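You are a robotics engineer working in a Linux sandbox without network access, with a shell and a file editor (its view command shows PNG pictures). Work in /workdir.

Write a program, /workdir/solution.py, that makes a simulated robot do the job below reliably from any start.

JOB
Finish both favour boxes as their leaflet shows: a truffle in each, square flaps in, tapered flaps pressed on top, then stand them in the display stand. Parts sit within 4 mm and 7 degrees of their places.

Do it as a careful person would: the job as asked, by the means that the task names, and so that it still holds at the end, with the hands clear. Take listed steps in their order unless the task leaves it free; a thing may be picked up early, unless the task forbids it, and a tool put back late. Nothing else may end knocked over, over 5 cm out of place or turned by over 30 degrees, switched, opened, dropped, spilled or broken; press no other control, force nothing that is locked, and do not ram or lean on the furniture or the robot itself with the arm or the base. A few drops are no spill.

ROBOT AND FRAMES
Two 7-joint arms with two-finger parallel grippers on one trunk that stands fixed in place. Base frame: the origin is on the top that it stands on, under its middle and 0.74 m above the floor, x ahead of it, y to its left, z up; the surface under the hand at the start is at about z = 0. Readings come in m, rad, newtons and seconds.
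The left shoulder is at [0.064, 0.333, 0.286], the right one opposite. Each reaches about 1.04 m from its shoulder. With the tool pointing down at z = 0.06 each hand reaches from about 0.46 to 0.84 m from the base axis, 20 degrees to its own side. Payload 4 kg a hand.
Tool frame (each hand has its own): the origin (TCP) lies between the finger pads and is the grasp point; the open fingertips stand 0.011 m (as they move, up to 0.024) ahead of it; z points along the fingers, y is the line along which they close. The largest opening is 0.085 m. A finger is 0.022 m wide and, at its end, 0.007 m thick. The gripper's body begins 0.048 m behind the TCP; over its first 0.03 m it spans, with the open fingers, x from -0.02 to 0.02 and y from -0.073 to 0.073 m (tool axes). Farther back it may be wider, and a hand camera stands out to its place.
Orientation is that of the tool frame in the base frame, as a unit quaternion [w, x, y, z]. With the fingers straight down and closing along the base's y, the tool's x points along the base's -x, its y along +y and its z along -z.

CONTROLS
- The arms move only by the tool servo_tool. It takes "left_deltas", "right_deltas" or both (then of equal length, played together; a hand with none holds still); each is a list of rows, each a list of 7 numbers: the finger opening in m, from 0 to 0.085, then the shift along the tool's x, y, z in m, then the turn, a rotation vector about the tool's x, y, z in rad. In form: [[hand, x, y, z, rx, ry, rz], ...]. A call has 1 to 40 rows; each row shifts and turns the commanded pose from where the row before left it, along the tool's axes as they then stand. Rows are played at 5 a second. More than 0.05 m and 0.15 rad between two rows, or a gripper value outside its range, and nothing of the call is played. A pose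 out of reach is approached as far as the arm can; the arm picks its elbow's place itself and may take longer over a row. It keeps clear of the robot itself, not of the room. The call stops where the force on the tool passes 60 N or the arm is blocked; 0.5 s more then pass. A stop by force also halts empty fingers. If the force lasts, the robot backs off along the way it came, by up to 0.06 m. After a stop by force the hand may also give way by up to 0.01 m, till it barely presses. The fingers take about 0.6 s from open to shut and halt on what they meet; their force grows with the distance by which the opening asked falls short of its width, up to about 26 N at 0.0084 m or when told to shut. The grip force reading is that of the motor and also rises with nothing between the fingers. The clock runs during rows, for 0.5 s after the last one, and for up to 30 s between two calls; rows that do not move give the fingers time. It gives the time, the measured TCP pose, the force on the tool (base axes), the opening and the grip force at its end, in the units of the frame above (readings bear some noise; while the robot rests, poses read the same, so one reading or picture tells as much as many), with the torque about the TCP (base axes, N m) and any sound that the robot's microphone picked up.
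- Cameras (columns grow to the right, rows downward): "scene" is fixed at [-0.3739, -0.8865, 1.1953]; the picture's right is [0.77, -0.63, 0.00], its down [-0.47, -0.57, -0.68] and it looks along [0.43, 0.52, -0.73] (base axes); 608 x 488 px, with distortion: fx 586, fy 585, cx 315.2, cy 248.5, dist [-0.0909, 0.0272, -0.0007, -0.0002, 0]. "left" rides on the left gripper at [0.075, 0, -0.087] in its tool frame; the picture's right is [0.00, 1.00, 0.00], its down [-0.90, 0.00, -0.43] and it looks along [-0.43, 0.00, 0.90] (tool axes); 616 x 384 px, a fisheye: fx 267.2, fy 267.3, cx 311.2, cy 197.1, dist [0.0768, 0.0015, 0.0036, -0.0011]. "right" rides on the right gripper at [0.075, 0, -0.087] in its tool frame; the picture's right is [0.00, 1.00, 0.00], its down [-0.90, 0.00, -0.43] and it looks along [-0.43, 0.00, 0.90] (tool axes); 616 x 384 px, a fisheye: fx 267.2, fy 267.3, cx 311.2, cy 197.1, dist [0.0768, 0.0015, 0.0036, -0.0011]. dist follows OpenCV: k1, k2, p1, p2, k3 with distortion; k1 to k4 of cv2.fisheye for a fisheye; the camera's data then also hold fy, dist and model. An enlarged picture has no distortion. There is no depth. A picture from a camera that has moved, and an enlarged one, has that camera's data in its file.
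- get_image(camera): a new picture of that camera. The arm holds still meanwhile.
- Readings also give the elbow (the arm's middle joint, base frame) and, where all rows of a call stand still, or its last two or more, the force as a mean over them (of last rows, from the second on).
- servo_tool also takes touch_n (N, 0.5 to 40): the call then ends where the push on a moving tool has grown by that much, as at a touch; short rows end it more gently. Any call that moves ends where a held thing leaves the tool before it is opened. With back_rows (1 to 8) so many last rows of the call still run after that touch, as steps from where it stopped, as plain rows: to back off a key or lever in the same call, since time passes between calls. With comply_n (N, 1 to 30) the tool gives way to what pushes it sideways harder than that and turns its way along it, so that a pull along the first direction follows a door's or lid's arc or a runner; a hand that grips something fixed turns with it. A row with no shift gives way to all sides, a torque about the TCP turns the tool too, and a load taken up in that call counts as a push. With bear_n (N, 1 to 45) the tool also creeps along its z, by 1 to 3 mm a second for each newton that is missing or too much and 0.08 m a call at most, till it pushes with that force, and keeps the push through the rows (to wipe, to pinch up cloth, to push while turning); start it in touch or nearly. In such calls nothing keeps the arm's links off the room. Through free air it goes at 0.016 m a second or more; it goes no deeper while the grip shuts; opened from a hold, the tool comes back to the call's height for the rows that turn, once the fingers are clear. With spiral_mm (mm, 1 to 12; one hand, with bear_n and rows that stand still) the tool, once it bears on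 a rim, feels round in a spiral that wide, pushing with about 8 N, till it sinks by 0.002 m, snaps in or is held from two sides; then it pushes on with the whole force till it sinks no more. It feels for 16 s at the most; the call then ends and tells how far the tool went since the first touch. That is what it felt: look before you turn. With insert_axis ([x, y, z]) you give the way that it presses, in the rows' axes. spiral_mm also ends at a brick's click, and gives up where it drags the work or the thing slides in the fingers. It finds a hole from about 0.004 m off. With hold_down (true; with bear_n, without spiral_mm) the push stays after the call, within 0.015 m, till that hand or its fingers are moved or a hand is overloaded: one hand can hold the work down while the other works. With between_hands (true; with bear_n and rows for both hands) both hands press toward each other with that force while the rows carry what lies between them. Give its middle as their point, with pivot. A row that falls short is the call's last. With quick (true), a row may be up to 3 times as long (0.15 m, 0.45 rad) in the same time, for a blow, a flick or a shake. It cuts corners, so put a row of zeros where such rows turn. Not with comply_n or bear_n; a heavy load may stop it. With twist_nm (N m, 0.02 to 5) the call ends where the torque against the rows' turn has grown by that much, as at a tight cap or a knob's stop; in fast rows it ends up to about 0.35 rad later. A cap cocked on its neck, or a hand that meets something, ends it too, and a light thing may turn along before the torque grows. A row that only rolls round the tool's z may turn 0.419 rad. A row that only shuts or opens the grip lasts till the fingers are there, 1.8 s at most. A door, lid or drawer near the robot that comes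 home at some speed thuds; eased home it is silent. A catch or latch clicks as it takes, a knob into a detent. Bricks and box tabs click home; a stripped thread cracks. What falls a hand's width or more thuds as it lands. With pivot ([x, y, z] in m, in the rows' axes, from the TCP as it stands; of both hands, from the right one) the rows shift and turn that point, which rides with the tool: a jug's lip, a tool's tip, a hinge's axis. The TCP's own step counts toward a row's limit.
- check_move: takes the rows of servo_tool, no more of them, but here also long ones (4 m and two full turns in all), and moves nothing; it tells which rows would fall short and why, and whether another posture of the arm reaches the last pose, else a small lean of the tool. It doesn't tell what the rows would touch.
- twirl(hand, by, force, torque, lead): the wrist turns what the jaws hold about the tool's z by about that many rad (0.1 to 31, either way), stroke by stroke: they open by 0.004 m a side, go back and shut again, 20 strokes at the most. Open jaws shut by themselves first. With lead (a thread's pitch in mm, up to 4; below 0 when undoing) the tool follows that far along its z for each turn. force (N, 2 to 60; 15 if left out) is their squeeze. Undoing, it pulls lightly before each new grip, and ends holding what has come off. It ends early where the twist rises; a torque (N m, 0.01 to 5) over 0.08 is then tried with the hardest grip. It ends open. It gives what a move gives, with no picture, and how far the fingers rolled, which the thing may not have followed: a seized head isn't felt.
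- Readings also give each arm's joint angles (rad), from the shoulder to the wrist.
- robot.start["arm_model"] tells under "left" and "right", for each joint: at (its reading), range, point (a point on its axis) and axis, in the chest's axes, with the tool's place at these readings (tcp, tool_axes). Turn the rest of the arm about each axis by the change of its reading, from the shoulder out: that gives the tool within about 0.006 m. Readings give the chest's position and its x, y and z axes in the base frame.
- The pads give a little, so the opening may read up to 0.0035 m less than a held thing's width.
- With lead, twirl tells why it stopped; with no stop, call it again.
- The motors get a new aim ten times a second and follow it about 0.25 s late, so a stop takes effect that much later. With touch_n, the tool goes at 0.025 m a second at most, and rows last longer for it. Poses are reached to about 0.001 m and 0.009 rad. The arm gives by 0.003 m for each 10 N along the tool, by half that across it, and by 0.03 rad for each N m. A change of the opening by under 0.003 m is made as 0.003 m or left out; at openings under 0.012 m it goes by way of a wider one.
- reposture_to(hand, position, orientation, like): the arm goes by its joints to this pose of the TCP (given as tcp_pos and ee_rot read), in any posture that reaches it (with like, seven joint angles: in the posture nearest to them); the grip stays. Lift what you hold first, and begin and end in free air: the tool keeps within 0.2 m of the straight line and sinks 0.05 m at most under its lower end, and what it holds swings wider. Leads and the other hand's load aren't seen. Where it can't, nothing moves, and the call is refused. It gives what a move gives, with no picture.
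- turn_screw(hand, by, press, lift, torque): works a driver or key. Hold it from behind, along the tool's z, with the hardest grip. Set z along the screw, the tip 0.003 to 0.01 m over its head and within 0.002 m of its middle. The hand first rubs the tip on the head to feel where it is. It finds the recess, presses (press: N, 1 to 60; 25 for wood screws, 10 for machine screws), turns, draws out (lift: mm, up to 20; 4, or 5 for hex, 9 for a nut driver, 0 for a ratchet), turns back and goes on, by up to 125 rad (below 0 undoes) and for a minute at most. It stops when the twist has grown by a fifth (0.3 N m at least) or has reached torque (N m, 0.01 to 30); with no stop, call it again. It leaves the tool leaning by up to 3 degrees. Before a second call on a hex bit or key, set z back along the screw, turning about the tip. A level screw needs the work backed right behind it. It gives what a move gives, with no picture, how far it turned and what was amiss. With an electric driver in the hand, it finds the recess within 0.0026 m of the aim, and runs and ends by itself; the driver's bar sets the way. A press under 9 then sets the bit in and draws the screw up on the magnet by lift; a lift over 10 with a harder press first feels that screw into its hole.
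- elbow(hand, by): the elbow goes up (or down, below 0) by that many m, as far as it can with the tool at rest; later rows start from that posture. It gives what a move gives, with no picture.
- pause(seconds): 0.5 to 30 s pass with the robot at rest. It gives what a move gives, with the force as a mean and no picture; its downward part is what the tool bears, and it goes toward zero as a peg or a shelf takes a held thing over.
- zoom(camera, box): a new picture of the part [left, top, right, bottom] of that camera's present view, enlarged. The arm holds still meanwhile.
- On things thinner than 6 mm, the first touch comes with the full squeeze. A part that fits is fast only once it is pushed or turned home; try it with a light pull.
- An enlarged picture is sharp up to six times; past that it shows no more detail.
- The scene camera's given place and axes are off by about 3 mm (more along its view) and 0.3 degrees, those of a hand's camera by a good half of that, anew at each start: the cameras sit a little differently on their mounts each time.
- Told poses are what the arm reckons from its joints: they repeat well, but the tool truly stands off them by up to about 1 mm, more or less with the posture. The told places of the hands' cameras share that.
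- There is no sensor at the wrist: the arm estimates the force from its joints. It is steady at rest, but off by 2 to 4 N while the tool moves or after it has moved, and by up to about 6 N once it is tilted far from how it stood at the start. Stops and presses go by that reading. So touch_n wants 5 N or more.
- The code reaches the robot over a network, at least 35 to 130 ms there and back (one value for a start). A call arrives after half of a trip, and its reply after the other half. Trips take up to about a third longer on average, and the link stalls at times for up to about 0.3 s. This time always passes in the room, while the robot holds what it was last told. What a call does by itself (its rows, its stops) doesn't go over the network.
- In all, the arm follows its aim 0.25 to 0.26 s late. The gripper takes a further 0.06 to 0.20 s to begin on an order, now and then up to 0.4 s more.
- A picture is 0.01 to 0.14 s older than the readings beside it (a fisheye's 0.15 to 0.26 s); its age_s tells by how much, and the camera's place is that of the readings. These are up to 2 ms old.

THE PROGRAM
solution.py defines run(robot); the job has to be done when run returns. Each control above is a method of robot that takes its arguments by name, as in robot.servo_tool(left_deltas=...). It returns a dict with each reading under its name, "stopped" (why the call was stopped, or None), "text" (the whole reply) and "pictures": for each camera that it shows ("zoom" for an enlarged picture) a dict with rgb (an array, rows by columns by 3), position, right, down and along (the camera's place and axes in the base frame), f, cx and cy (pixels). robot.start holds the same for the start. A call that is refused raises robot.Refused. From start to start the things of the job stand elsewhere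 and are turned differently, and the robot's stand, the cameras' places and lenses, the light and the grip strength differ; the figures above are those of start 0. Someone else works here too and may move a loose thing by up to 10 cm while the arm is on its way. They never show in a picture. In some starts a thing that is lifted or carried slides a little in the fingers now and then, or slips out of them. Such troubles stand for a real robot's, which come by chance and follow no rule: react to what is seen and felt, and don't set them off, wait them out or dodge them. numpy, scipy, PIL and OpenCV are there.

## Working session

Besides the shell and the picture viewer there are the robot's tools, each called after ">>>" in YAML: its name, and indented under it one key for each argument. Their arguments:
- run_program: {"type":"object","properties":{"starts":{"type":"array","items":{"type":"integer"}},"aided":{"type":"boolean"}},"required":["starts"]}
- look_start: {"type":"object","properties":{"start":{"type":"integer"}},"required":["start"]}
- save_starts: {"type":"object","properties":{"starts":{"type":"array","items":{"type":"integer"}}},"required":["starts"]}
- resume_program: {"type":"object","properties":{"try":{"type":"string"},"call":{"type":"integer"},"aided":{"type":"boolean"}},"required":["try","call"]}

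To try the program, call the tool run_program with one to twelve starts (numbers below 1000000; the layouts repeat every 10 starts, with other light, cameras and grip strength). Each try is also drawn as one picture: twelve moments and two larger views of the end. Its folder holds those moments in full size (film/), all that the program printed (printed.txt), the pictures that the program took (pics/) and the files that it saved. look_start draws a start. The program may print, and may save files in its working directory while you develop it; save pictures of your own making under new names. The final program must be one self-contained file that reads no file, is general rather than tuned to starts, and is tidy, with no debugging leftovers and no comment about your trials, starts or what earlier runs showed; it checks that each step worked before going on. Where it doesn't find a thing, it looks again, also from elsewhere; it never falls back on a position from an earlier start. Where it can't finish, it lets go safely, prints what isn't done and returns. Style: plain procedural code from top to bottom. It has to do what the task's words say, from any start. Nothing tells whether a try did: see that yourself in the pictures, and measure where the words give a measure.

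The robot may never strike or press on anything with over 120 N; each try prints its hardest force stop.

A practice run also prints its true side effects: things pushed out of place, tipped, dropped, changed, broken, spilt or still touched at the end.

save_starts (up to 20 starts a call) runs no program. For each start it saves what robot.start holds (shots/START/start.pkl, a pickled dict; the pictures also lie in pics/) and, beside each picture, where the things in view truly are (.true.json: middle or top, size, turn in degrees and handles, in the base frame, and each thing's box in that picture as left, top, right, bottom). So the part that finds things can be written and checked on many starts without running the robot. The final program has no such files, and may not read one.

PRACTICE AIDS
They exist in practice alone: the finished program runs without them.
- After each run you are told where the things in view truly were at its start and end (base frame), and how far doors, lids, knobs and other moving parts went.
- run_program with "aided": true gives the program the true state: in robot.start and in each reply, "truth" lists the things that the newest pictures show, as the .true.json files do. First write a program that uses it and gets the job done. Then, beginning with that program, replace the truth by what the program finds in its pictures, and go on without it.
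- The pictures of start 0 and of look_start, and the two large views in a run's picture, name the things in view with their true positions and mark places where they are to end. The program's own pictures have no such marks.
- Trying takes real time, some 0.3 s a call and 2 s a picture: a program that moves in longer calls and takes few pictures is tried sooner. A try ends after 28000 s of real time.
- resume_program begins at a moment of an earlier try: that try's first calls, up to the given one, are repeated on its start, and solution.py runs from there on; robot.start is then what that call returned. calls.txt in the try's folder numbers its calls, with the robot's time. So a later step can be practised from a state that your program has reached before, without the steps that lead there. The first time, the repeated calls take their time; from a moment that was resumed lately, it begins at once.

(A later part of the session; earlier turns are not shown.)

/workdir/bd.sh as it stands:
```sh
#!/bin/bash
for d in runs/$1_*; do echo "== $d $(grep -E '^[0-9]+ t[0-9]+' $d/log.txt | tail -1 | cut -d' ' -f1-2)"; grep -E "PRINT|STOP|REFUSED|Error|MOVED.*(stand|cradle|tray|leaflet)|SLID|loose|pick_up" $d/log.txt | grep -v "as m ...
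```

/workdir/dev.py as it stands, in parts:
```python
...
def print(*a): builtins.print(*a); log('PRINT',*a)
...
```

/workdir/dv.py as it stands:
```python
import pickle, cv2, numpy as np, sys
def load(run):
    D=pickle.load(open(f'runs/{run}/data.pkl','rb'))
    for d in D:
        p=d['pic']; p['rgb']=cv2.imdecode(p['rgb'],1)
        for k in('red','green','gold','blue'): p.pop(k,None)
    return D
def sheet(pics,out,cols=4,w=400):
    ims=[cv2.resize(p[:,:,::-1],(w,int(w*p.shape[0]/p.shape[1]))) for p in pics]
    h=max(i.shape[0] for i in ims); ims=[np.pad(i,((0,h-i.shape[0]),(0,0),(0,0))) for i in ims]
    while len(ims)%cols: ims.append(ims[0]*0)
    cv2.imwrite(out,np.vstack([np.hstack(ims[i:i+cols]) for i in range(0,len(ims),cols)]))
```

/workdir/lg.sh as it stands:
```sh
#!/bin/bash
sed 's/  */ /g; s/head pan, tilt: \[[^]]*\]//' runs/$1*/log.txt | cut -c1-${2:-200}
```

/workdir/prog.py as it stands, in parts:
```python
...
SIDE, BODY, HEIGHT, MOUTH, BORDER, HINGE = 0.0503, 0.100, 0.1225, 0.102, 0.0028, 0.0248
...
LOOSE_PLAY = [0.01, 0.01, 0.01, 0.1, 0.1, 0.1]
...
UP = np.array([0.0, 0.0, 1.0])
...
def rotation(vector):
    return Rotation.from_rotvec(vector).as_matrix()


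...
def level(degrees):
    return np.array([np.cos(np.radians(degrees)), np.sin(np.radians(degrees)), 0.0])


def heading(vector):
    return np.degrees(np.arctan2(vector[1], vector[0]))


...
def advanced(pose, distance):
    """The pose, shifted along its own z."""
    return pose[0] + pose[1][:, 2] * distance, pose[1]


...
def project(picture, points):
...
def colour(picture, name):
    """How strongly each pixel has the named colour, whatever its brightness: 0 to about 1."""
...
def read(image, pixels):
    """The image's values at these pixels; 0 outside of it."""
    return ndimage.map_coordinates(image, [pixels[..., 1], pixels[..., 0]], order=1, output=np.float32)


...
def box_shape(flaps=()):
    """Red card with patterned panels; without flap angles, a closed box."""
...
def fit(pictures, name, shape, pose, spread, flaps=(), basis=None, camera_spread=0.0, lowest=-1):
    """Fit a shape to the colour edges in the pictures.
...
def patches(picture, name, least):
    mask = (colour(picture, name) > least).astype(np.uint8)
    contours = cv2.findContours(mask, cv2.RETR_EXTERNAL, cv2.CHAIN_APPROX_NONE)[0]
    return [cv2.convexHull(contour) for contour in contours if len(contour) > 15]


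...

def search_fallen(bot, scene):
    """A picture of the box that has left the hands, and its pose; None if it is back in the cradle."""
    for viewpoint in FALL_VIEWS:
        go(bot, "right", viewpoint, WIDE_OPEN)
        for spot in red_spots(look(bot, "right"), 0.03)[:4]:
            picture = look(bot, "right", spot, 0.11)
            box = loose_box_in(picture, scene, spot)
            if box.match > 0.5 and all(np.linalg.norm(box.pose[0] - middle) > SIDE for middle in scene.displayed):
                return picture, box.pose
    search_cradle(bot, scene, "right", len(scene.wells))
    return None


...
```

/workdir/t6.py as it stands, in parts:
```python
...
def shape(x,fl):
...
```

```bash
cd /workdir && ./lg.sh 029_start72 210 | awk '/pick_up_box/{p=1} p{print; n++} n>22{exit}'; echo; ./lg.sh 029_start73 210 | awk '/fit 45 pick_up_box/{p=1} p{print; n++} n>20{exit}'; echo;  ./bd.sh 029_start7 200 2>/dev/null | head -0; grep -E "PRINT|loose" runs/029_start77/log.txt | cut -c1-150 | head -8
```

```text
 fit 35 pick_up_box 0.83 [ 239.1 -118.3 36. ] -73.8 err base [ 1.1 -0.5 1.8] mouth [-0.3 1.1 2.1] roll -2.4 [90.7, 89.6, 89.6, 89.6]
179 t299 r [ 243.9 -111.4 109.8] F [0.1 0.2 1.4] w85.2 g0 [ 0.2 0.5 -0.9 2.3 0.6 0.7 -0.9]
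180 t302 r [ 245.4 -113.5 50.4] F [-0.5 -0.1 0.7] w70.3 g0 [ 0.4 0.6 -0.7 2.3 0.9 0.5 -1.2]
181 t304 r [ 245.4 -113.3 50.9] F [-1.6 1.3 3.2] w53.2 g19 [ 0.4 0.6 -0.7 2.3 0.9 0.5 -1.2]
 MOVED favour box [0.284, -0.084, 0.057] 106.0 -> [0.285, -0.083, 0.089] 106.0 69
182 t306 r [ 246.6 -112.2 83. ] F [ 0.5 -0.5 -0.7] w53.2 g19 [ 0.3 0.5 -0.8 2.3 0.7 0.6 -1. ]
183 t308 r [ 245.7 -111.8 279.5] F [ 0.4 -2.6 -0.8] w53.2 g19 [-0.3 0.1 -1.3 1.9 0.1 1.2 -0.4]
184 t313 r [320.6 -18.8 472.4] F [ 0.1 0.9 -1.3] w53.2 g19 [1. 0.4 0.1 0.9 0.1 2.1 0.7]
 held 36 right [-1.8 0.6 2.6] [-0.9 -0.5 0.3] match 0.83 err base [ 1.1 -1.1 -0.5] mouth [ 0.2 -0.7 -3. ] roll 0.4 [90.7, 89.6, 89.6, 89.6]
186 t319 l [304. 157.9 470.5] F [ 4.8 1.6 -1. ] w40.0 g0 [-0.6 0.1 0. 2.5 -1.3 1.9 1.8]
 held 37 right [-1.1 0.6 2.2] [-1. -0.4 0.5] match 0.82 err base [ 1.3 -0.5 -0.3] mouth [ 0.6 -0. -2.9] roll 0.6 [90.7, 89.6, 89.6, 89.6]
 fit 38 pass_box 0.76 [320.7 -31.1 457.2] -10.0 err base [ 0.7 -0.1 -1. ] mouth [-1.1 0.1 -1.9] roll -0.6 [90.7, 89.6, 89.6, 89.6]
189 t320 l [309.4 129.1 474.8] F [ 4. 1.3 -0.2] w30.0 g0 [-0.5 0. -0. 2.5 -1.4 1.8 1.8]
190 t322 l [317.9 95.2 477.5] F [3.9 2. 1.7] w30.0 g0 [-0.4 0. -0.1 2.5 -1.5 1.7 1.7]
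191 t324 l [317.9 95.3 477.6] F [4. 2.1 2.1] w1.2 g35 [-0.4 0. -0.1 2.5 -1.5 1.7 1.7]
192 t325 r [320.7 -18.9 472.2] F [-0.1 0. -1.3] w85.2 g0 [1. 0.4 0.1 0.9 0.1 2. 0.7]
193 t326 r [320. -18.4 475.5] F [ 0.8 0.8 -1. ] w85.2 g0 [1.1 0.4 0.3 0.9 0. 2. 0.7] right hand out of reach, approached as far as the arm can: row 1 (row 1: joint 6 at its end (1 is at the shoulder); short by 
PRINT Trying again: the right hand stopped short (out of reach).
195 t334 r [ 221.6 -649.9 350.1] F [-1.9 1.1 -0.4] w85.2 g0 [ 0.9 -0.3 1.8 1.6 0.3 1.5 -0.7]
196 t340 r [ 220.3 -650.4 350.1] F [0.5 0.4 1. ] w85.2 g0 [-0.8 0.1 0.3 1.6 -0. 1.4 -0.4]
197 t343 l [228.4 -19.1 328.7] F [ 1. -0.4 0.8] w1.2 g35 [-0.1 0. -1.1 1.8 -0.2 1. 0.7]
198 t346 l [ 248.5 -194.7 198.1] F [ 1. -1.9 1.6] w1.2 g35 [ 0.7 0.6 -0.7 1.6 0.4 0.7 0.1]
PRINT Trying again: the box is not in the left hand as it should be.

 fit 45 pick_up_box 0.57 [283.5 43. 26.3] -157.2 err base [ 2. -0.5 3.3] mouth [ 1.6 -1.4 1. ] roll -0.9 [90.7, 89.6, 89.6, 89.6]
207 t359 r [282.5 34.5 100.2] F [ 0.3 -0.2 -0.5] w84.7 g0 [ 0.8 0.6 -0.4 1.9 0.3 0.7 -2.8]
208 t362 r [283.3 34.4 40.2] F [-0.5 -0.1 -0.4] w70.7 g0 [ 0.9 0.7 -0.2 1.9 0.3 0.6 -2.7]
 MOVED wrapped truffle [0.271, 0.0, 0.022] 50.0 -> [0.292, 0.026, 0.016] -108.0 77
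209 t364 r [283.4 34.5 40.6] F [-0.2 -0.2 0.7] w53.2 g17 [ 0.9 0.7 -0.2 1.9 0.3 0.6 -2.7]
 MOVED favour box [0.287, -0.015, 0.043] -157.0 -> [0.288, -0.015, 0.076] -157.0 71
210 t365 r [284.2 34.3 73.5] F [ 1. 0.6 -1.4] w53.2 g16 [ 0.9 0.6 -0.2 1.9 0.2 0.7 -2.7]
211 t368 r [284.3 34. 279.4] F [ 0.7 0.9 -2.5] w53.2 g16 [ 0.8 0.3 -0.3 1.6 0.1 1.2 -2.6]
212 t374 r [320.7 -19.4 471.1] F [ 0.2 -0.1 -1.5] w53.2 g16 [ 0.6 0.4 -0.7 0.9 0.3 2. 0.5]
 held 46 right [-0.6 0.1 2.1] [-0.3 1. -0.2] match 0.74 err base [-0. -1.6 1.3] mouth [ 1.3 -0.9 -2.9] roll 0.2 [90.7, 89.6, 89.6, 89.6]
214 t380 l [304.8 153.4 504.7] F [-0.2 -1.2 -1.1] w39.9 g0 [-0.7 -0.3 -0.1 2. -1.1 1.8 -0.4]
 held 47 right [-0.6 -0.1 2.1] [-0.2 1.1 -0.3] match 0.74 err base [-0.2 -1.6 1.5] mouth [ 1.4 -0.8 -2.6] roll 0.1 [90.7, 89.6, 89.6, 89.6]
 fit 48 pass_box 0.79 [319.7 -31.9 455. ] 10.2 err base [-1.1 -2.9 -0.2] mouth [ 0.9 -2.8 -1.2] roll -0.5 [90.7, 89.6, 89.6, 89.6]
217 t382 l [312.2 123.7 495.4] F [-0.8 -2.3 -0.3] w30.0 g0 [-0.6 -0.3 -0.2 2. -1.2 1.7 -0.4]
218 t384 l [319.6 93.4 480.9] F [ 0.7 -2.4 -0.2] w30.0 g0 [-0.6 -0.3 -0.3 2.1 -1.2 1.5 -0.4]
219 t385 l [319.7 93.4 481. ] F [ 0.9 -2.4 0.6] w1.5 g32 [-0.6 -0.3 -0.3 2.1 -1.2 1.5 -0.4]
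220 t387 r [320.6 -19.4 471.6] F [ 0. -0.5 -0.3] w85.1 g0 [ 0.6 0.4 -0.7 0.9 0.4 2. 0.4]
221 t388 r [320. -17.4 485.6] F [ 0.3 0.1 -0.3] w85.1 g0 [ 0.8 0.4 -0.2 0.8 0.2 2.1 0.6] right hand out of reach, approached as far as the arm can: row 1 (row 1: joint 6 at its end (1 is at the shoulder); short
PRINT Trying again: the right hand stopped short (out of reach).
223 t395 r [ 220.1 -650.2 347.7] F [ 1. 0.7 -0.2] w85.1 g0 [-0.3 0.1 0.9 1.6 -0.1 1.4 -0.3]
224 t398 r [ 219.9 -650.2 349.7] F [-0.5 -0.2 -1. ] w85.1 g0 [-0.7 0.1 0.4 1.6 -0. 1.4 -0.4]

PRINT   DROP right 18 of 23 [321.6 -28.  459.8]
PRINT Trying again: the held thing slipped out of the fingers.
   loose 30 [ 36. 242.  30.] 0.42 -39 [-37.5 172.2  29.4] tilt 88 h 61 err base [-138.7    1.7 -101.6] mouth [-85.  108.7  24.3] roll 37.0 [8 [([0.104
   loose 31 [252.   6.  30.] 0.64 258 [321.1 -64.   33.6] tilt 105 h 126 err base [-0.6  0.3 -0.4] mouth [-1.   0.5  0.9] roll 0.6 [90.7, 89.6, [([0.1
PRINT Trying again: the fallen box is out of reach.
   loose 33 [ 36. 242.  30.] 0.45 -23 [-38.4 171.8  29.8] tilt 89 h 62 err base [-139.6    1.3 -101.2] mouth [-87.  109.   22.3] roll 37.6 [8 [([0.104
   loose 34 [252.   6.  30.] 0.64 253 [321.1 -63.8  33.4] tilt 105 h 126 err base [-0.6  0.4 -0.6] mouth [-0.9  0.7  0.7] roll 0.6 [90.7, 89.6, [([0.1
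PRINT Trying again: the fallen box is out of reach.
```

```bash
cd /workdir && python3 - <<'P'
import json,glob
for s in range(10):
    f=glob.glob(f'shots/{s}/pics/*scene.true.json')[0]
    d=json.load(open(f))
    items=d if isinstance(d,list) else d.get('things',d)
    print(s,[(x['name'],x.get('centre'),x.get('size'),x.get('yaw')) for x in items if 'leaf' in x['name'] or 'shirt' in x['name']][:2])
print(sorted({x['name'] for x in items}))
P
```

```text
0 [('folded cream t-shirt', [0.312, -0.655, 0.031], [0.189, 0.229, 0.021], -89.0), ('folded cream t-shirt', [0.315, -0.651, 0.01], [0.189, 0.229, 0.021], -91.0)]
1 [('favour box leaflet', [0.436, -0.043, 0.133], [0.42, 0.193, 0.265], -91.0), ('folded cream t-shirt', [0.312, -0.655, 0.031], [0.189, 0.229, 0.021], -89.0)]
2 [('favour box leaflet', [0.44, -0.027, 0.133], [0.42, 0.193, 0.265], -89.0), ('folded cream t-shirt', [0.312, -0.655, 0.031], [0.189, 0.229, 0.021], -89.0)]
3 [('favour box leaflet', [0.422, 0.009, 0.133], [0.42, 0.193, 0.265], -91.0), ('folded cream t-shirt', [0.312, -0.655, 0.031], [0.189, 0.229, 0.021], -89.0)]
4 [('favour box leaflet', [0.444, -0.047, 0.133], [0.42, 0.193, 0.265], -94.0), ('folded cream t-shirt', [0.312, -0.655, 0.031], [0.189, 0.229, 0.021], -89.0)]
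5 [('favour box leaflet', [0.442, 0.015, 0.133], [0.42, 0.193, 0.265], -95.0), ('folded cream t-shirt', [0.312, -0.655, 0.031], [0.189, 0.229, 0.021], -89.0)]
6 [('favour box leaflet', [0.418, -0.022, 0.133], [0.42, 0.193, 0.265], -82.0), ('folded cream t-shirt', [0.312, -0.655, 0.031], [0.189, 0.229, 0.021], -89.0)]
7 [('favour box leaflet', [0.426, 0.004, 0.133], [0.42, 0.193, 0.265], -84.0), ('folded cream t-shirt', [0.312, -0.655, 0.031], [0.189, 0.229, 0.021], -89.0)]
8 [('favour box leaflet', [0.431, -0.036, 0.133], [0.42, 0.193, 0.265], -89.0), ('folded cream t-shirt', [0.312, -0.655, 0.031], [0.189, 0.229, 0.021], -89.0)]
9 [('favour box leaflet', [0.436, -0.039, 0.133], [0.42, 0.193, 0.265], -93.0), ('folded cream t-shirt', [0.312, -0.655, 0.031], [0.189, 0.229, 0.021], -89.0)]
['box cradle', 'display stand', 'favour box', 'favour box leaflet', 'first favour box back square flap', 'first favour box back tapered flap', 'first favour box front tapered flap', 'folded cream t-shirt', 'second favour box back square flap', 'second favour box back tapered flap', 'second favour box front tapered flap', 'truffle tray', 'wrapped truffle']
```

View /workdir/start0/pics/000_scene.png

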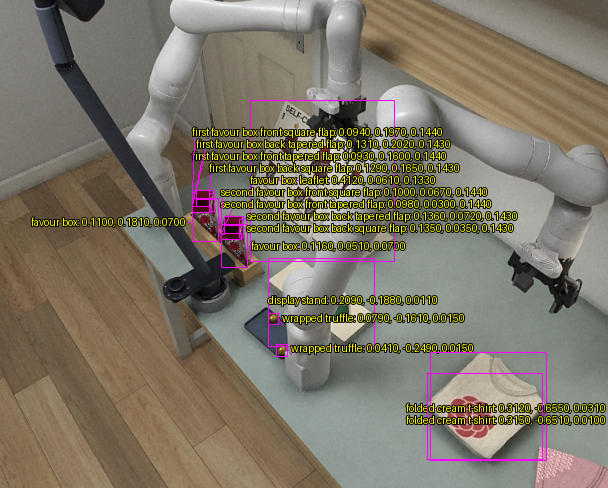

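```bash
cd /workdir && python3 - <<'P'
import json,glob,pickle,numpy as np
for s in range(10):
    items=[]
    for f in glob.glob(f'shots/{s}/pics/*.true.json'):
        d=json.load(open(f)); items+=d if isinstance(d,list) else d.get('things',d)
    seen={}
    for x in items:
        if x['name'] in('box cradle','display stand','truffle tray','favour box'): seen[(x['name'],tuple(x['centre'][:2]))]=x['yaw']
    st=pickle.load(open(f'shots/{s}/start.pkl','rb'))
    print(s,' | '.join(f"{k[0].split()[-1]} {k[1][0]:.3f} {k[1][1]:.3f} {v:.0f}" for k,v in sorted(seen.items())), np.round(st['chest position'],3))
P
```

```text
0 stand 0.209 -0.188 -84 | box 0.110 0.181 -87 | box 0.116 0.051 -87 [-0.    -0.     0.286]
1 stand 0.250 -0.147 -85 | box 0.113 0.193 -88 | box 0.118 0.063 -88 [-0.     0.     0.286]
2 stand 0.249 -0.170 -91 | box 0.113 0.061 -94 | box 0.122 0.191 -94 [0.    0.    0.286]
3 cradle 0.110 0.110 -90 | stand 0.219 -0.187 -99 | box 0.111 0.045 -90 | box 0.111 0.175 -90 [0.    0.    0.286]
4 cradle 0.148 0.111 -93 | stand 0.247 -0.251 -83 | box 0.146 0.046 -93 | box 0.152 0.176 -93 [-0.     0.     0.286]
5 stand 0.226 -0.173 -92 | box 0.111 0.045 -90 | box 0.111 0.175 -90 [0.    0.    0.286]
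6 stand 0.211 -0.264 86 | box 0.144 0.047 -93 | box 0.152 0.177 -93 [ 0.    -0.     0.286]
7 stand 0.206 -0.187 -90 | box 0.107 0.173 -87 | box 0.114 0.043 -87 [-0.    -0.     0.286]
8 cradle 0.109 0.111 -90 | stand 0.231 -0.163 -95 | box 0.110 0.046 -90 | box 0.110 0.176 -90 [ 0.    -0.     0.286]
9 cradle 0.128 0.121 -90 | stand 0.246 -0.179 -92 | box 0.129 0.056 -90 | box 0.129 0.186 -90 | tray 0.092 -0.200 -93 [ 0.    -0.     0.286]
```

```bash
cd /workdir && cat e7.py; echo; cat e6.py; ls runs | grep -E "^02[2-8]"
```

```text
# ---- reach map for truffles
def run(robot):
    bot=connect(robot); out=open('log.txt','w')
    P=lambda *a:__import__('builtins').print(*a,file=out,flush=True)
    scene = SimpleNamespace(boxes=[], wells=[], tray=None, failed_pinches=[], stages=["open"])
    rest(bot,'right'); rest(bot,'left')
    search_stand(bot,scene,2); search_cradle(bot,scene,'left',2)
    go(bot,'left',TRUFFLE_VIEWS[0],TRUFFLE_OPEN)
    real=bot.robot; cnt=[0]
    class C:
        def check_move(s,**k):
            cnt[0]+=1
            if cnt[0]>70: raise Trouble('many')
            return real.check_move(**k)
    bot.robot=C()
    for y in (-0.1,-0.02,0.05,0.115,0.18,0.23,0.28,0.33):
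        line=f'{y*1000:.0f}: '
        for x in (0.157,0.175,0.2,0.24,0.28,0.30,0.32):
            t=np.array([x,y,0.011]); cnt[0]=0
            t[2]+=floor_under(t[None],scene,0)[0]
            g=truffle_grasps(bot,scene,t,[])
            try:
                pose,d=choose_grasp(bot,g); r=f'd{d*1000:.0f} h{heading(pose[1][:,0]):.0f} l{np.degrees(np.arcsin(pose[1][2,0])):.0f}'
            except Trouble as e: r='FAIL'
            line+=f'{x*1000:.0f} n{len(g)} c{cnt[0]} {r} | '
        P(line)

def chk(h,wps):
    p,R=S['cmd'][h]; rows=[]
    for p1,R1 in wps: rows+=rows_to(p,R,np.array(p1),R1,0.036,1,3); p,R=np.array(p1),R1
    t=S['robot'].check_move(**{h+'_deltas':rows})['text']
    if 'every row' in t: return 'ok'
    import re
    m=re.search(r'row (\d+): (.*?); short by ([\d.]+) m',t)
    if not m: print(t); return '??'
    return m[1]+('A' if 'other arm' in m[2] else 'B' if 'body' in m[2] else 'S' if 'itself' in m[2] else 'r')+str(int(float(m[3])*1000))
def run(robot):
    setup(robot); S['q']=1
    move('right',[0.30,-0.62,0.36],down(-135))
    move('left',pose('left')[0]*[1,1,0]+[-0.03,0,0.36],down(180))
    move('left',[0.2,-0.1,0.3],down(-90),g=0.036)
    for t in ([0.041,-0.249,0.015],[0.078,-0.251,0.015]):
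      t=np.array(t); print(t)
      for az in range(-180,76,15):
        o=[]
        for tilt in(-50,-35,-20,0,20,35,50):
            R=down(az)@rv([0,np.radians(tilt),0]); p=t-R[:,2]*0.019
            if R[1,2]>0.2: o.append('-'); continue
            o.append(chk('left',[([0.2,-0.1,0.3],down(az)),(p-R[:,2]*0.1,R),(p,R)]))
        print(az,*o)
022_start0
023_start0
024_start0
025_start0
026_start0
027_start70
027_start72
027_start73
027_start75
027_start77
028_start0
```

```bash
cd /workdir && python3 - <<'P'
from dv import *
import prog
pics=[]
for run in ('029_start72','029_start75'):
    D=load(run)
    w=[d for d in D if d['tag']=='search_fallen' and d['pic'].get('model')=='fisheye']
    print(run,[d['n'] for d in w])
    for d in (w[1:4] if '72' in run else w[1:4]):
        pics.append(d['pic']['rgb'])
out=[]
for p in pics: out.append(p)
for p in pics[:3]: out.append(np.repeat((prog.colour({'rgb':p},'red')*255).astype(np.uint8)[...,None],3,2))
sheet(out,'v.png',3,616)
P
```

```text
029_start72 [172, 206, 211, 216, 233, 238, 243]
029_start75 [190, 198, 204, 210, 230, 236, 242, 262, 270]
```

View /workdir/v.png

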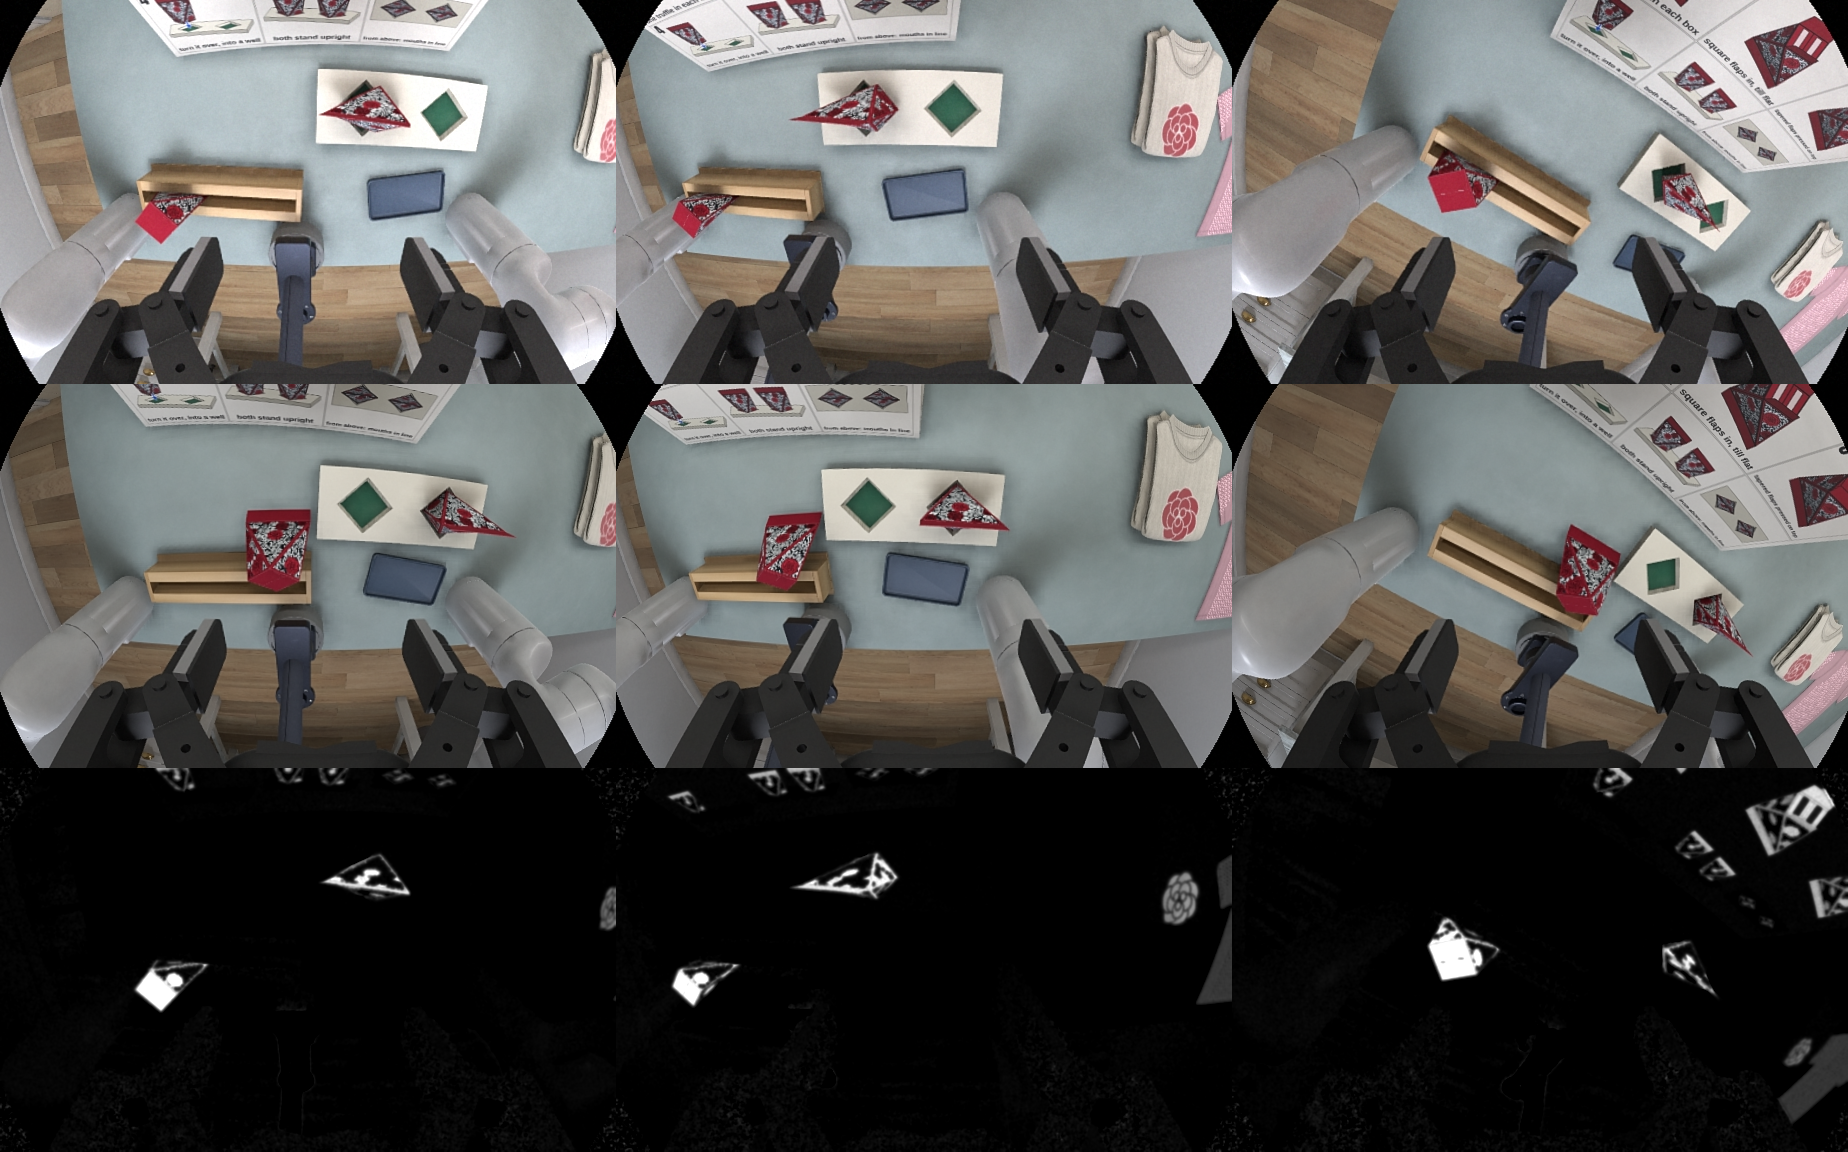

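```bash
cd /workdir && grep -n "def cradled_box_in" -A16 final_v1.py && cat > t13.py <<'P'
from dv import *
from prog import *
import time
from scipy.optimize import least_squares
def stray_outlines(pictures, others):
    cells = np.mgrid[0:0.35:0.005, -0.45:0.35:0.005, 0.02:0.1:0.01].reshape(3, -1).T
    for other in others:
        cells = cells[np.linalg.norm((cells - other)[:, :2], axis=1) > SIDE]
    hulls, depths = [patches(picture, "red", 0.25) for picture in pictures], []
    for picture, own in zip(pictures, hulls):
        mask = np.zeros(picture["rgb"].shape[:2], np.uint8)
        for hull in own: cv2.fillConvexPoly(mask, hull, 1)
        depths.append(read(ndimage.distance_transform_edt(mask), project(picture, cells)))
    middle = cells[np.min(depths, 0).argmax()]
    return middle, [max(own, key=lambda hull: cv2.pointPolygonTest(hull, project(picture, middle).tolist(), True))[:, 0]
            for picture, own in zip(pictures, hulls)]
def loose(pictures, others):
    middle, outlines = stray_outlines(pictures, others)
    ways = np.array([level(angle)[:2] for angle in range(0, 360, 15)]).T
    corners = np.unique(np.vstack([corners for corners, red in box_shape()[0] if red]), axis=0) - UP * HEIGHT / 2
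    def misses(guess):
        points = guess[:3] + corners @ rotation(guess[3:]).T
        return np.concatenate([(project(picture, points) @ ways).max(0) - (outline @ ways).max(0) for picture, outline in zip(pictures, outlines)])
    res = sorted((least_squares(misses, np.r_[middle, turn], loss="soft_l1", x_scale="jac") for turn in Rotation.create_group("O").as_rotvec()), key=lambda r: r.cost)
    print('   costs',np.round([r.cost for r in res[:8]]))
    guess=res[0].x
    pose = advanced((guess[:3], rotation(guess[3:])), -HEIGHT / 2)
    return pose, fit(pictures, "red", box_shape, pose, LOOSE_PLAY)
np.set_printoptions(precision=1,suppress=True,linewidth=200)
for run,sl,others in (('029_start72',slice(1,4),[[0.117,0.19,0]]),('029_start72',slice(4,7),[[0.117,0.19,0]]),('029_start75',slice(1,4),[[0.224,-0.239,0]]),('029_start73',slice(4,7),[[0.208,-0.253,0]])):
    D=load(run)
    w=[d for d in D if d['tag']=='search_fallen' and d['pic'].get('model')=='fisheye'][sl]
    t=time.time()
    pose,f=loose([d['pic'] for d in w],np.array(others))
    print(run,[d['n'] for d in w],f'{time.time()-t:.1f}s')
    for p in (pose,f.pose): print('  ',p[0]*1000,advanced(p,HEIGHT/2)[0]*1000,f'tilt {np.degrees(np.arccos(p[1][2,2])):.0f} x {heading(p[1][:,0]):.0f}')
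    print('  match',f.match,f.support,[(x['centre'],x['tilt'],x['yaw']) for x in w[-1]['K']['favour box']])
P
python3 t13.py
```

```text
438:def cradled_box_in(picture, stages, middle, headings, reach):
439-    """The best fit of a box that stands base up near this place, with which of the stages it is at."""
440-    middle, fits = at_height(middle, BASE_IN_CRADLE), []
441-    for stage in stages:
442-        flaps, guesses = STAGES[stage], []
443-        for angle in headings:
444-            shift, score = best_shift(picture, "red", box_shape(flaps), (middle, down(angle)),
445-                                      grid(reach, 0.002), CRADLE_TOP)
446-            guesses.append((score, middle + shift, down(angle)))
447-        for _, *pose in sorted(guesses, key=lambda guess: -guess[0])[:2]:
448-            fits.append(fit([picture], "red", box_shape, pose, CRADLE_PLAY, flaps, lowest=CRADLE_TOP))
449-            fits[-1].stage = stage
450-    return max(fits, key=lambda box: box.support)
451-
452-
453-# ---------------------------------------------------------------- poses
454-
   costs [93. 93. 93. 93. 93. 93. 93. 93.]
029_start72 [206, 211, 216] 0.6s
   [ 250.3 -123.9    8.4] [ 250.7 -104.7   66.6] tilt 18 x 87
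   [ 251.  -123.5   17.6] [ 251.7 -101.9   74.9] tilt 21 x 87
  match 0.474169741697417 -28 [([0.119, 0.19, 0.07], 178, -94.0), ([0.251, -0.104, 0.081], 20, 87.0)]
   costs [143. 143. 143. 143. 143. 143. 143. 489.]
029_start72 [233, 238, 243] 0.6s
   [ 249.6 -121.2    6.4] [ 250.4 -103.7   65.1] tilt 17 x 87
   [ 251.1 -123.4   17.7] [ 251.8 -101.8   75. ] tilt 21 x 87
  match 0.5049115913555993 5 [([0.119, 0.19, 0.07], 178, -94.0), ([0.251, -0.104, 0.081], 20, 87.0)]
   costs [ 14.  14.  14.  14.  14.  14.  14. 301.]
029_start75 [198, 204, 210] 0.5s
   [139.1  22.3  92.2] [178.4  22.3  45.2] tilt 140 x 90
   [140.8  22.9  94.2] [180.1  22.1  47.2] tilt 140 x 90
  match 0.41369529983792547 -426 [([0.179, 0.023, 0.048], 141, -90.0), ([0.224, -0.239, 0.073], 0, 88.0)]
   costs [286. 286. 286. 286. 286. 337. 344. 344.]
029_start73 [250, 255, 261] 0.7s
   [120.5 174.3 124. ] [ 95.7 203.9  76.5] tilt 141 x -5
   [121.9 172.3 126. ] [ 95.2 203.7  80.6] tilt 138 x 1
  match 0.12548015364916773 -1170 [([0.111, 0.18, 0.07], 178, -90.0), ([0.208, -0.253, 0.073], 0, -99.0)]
```

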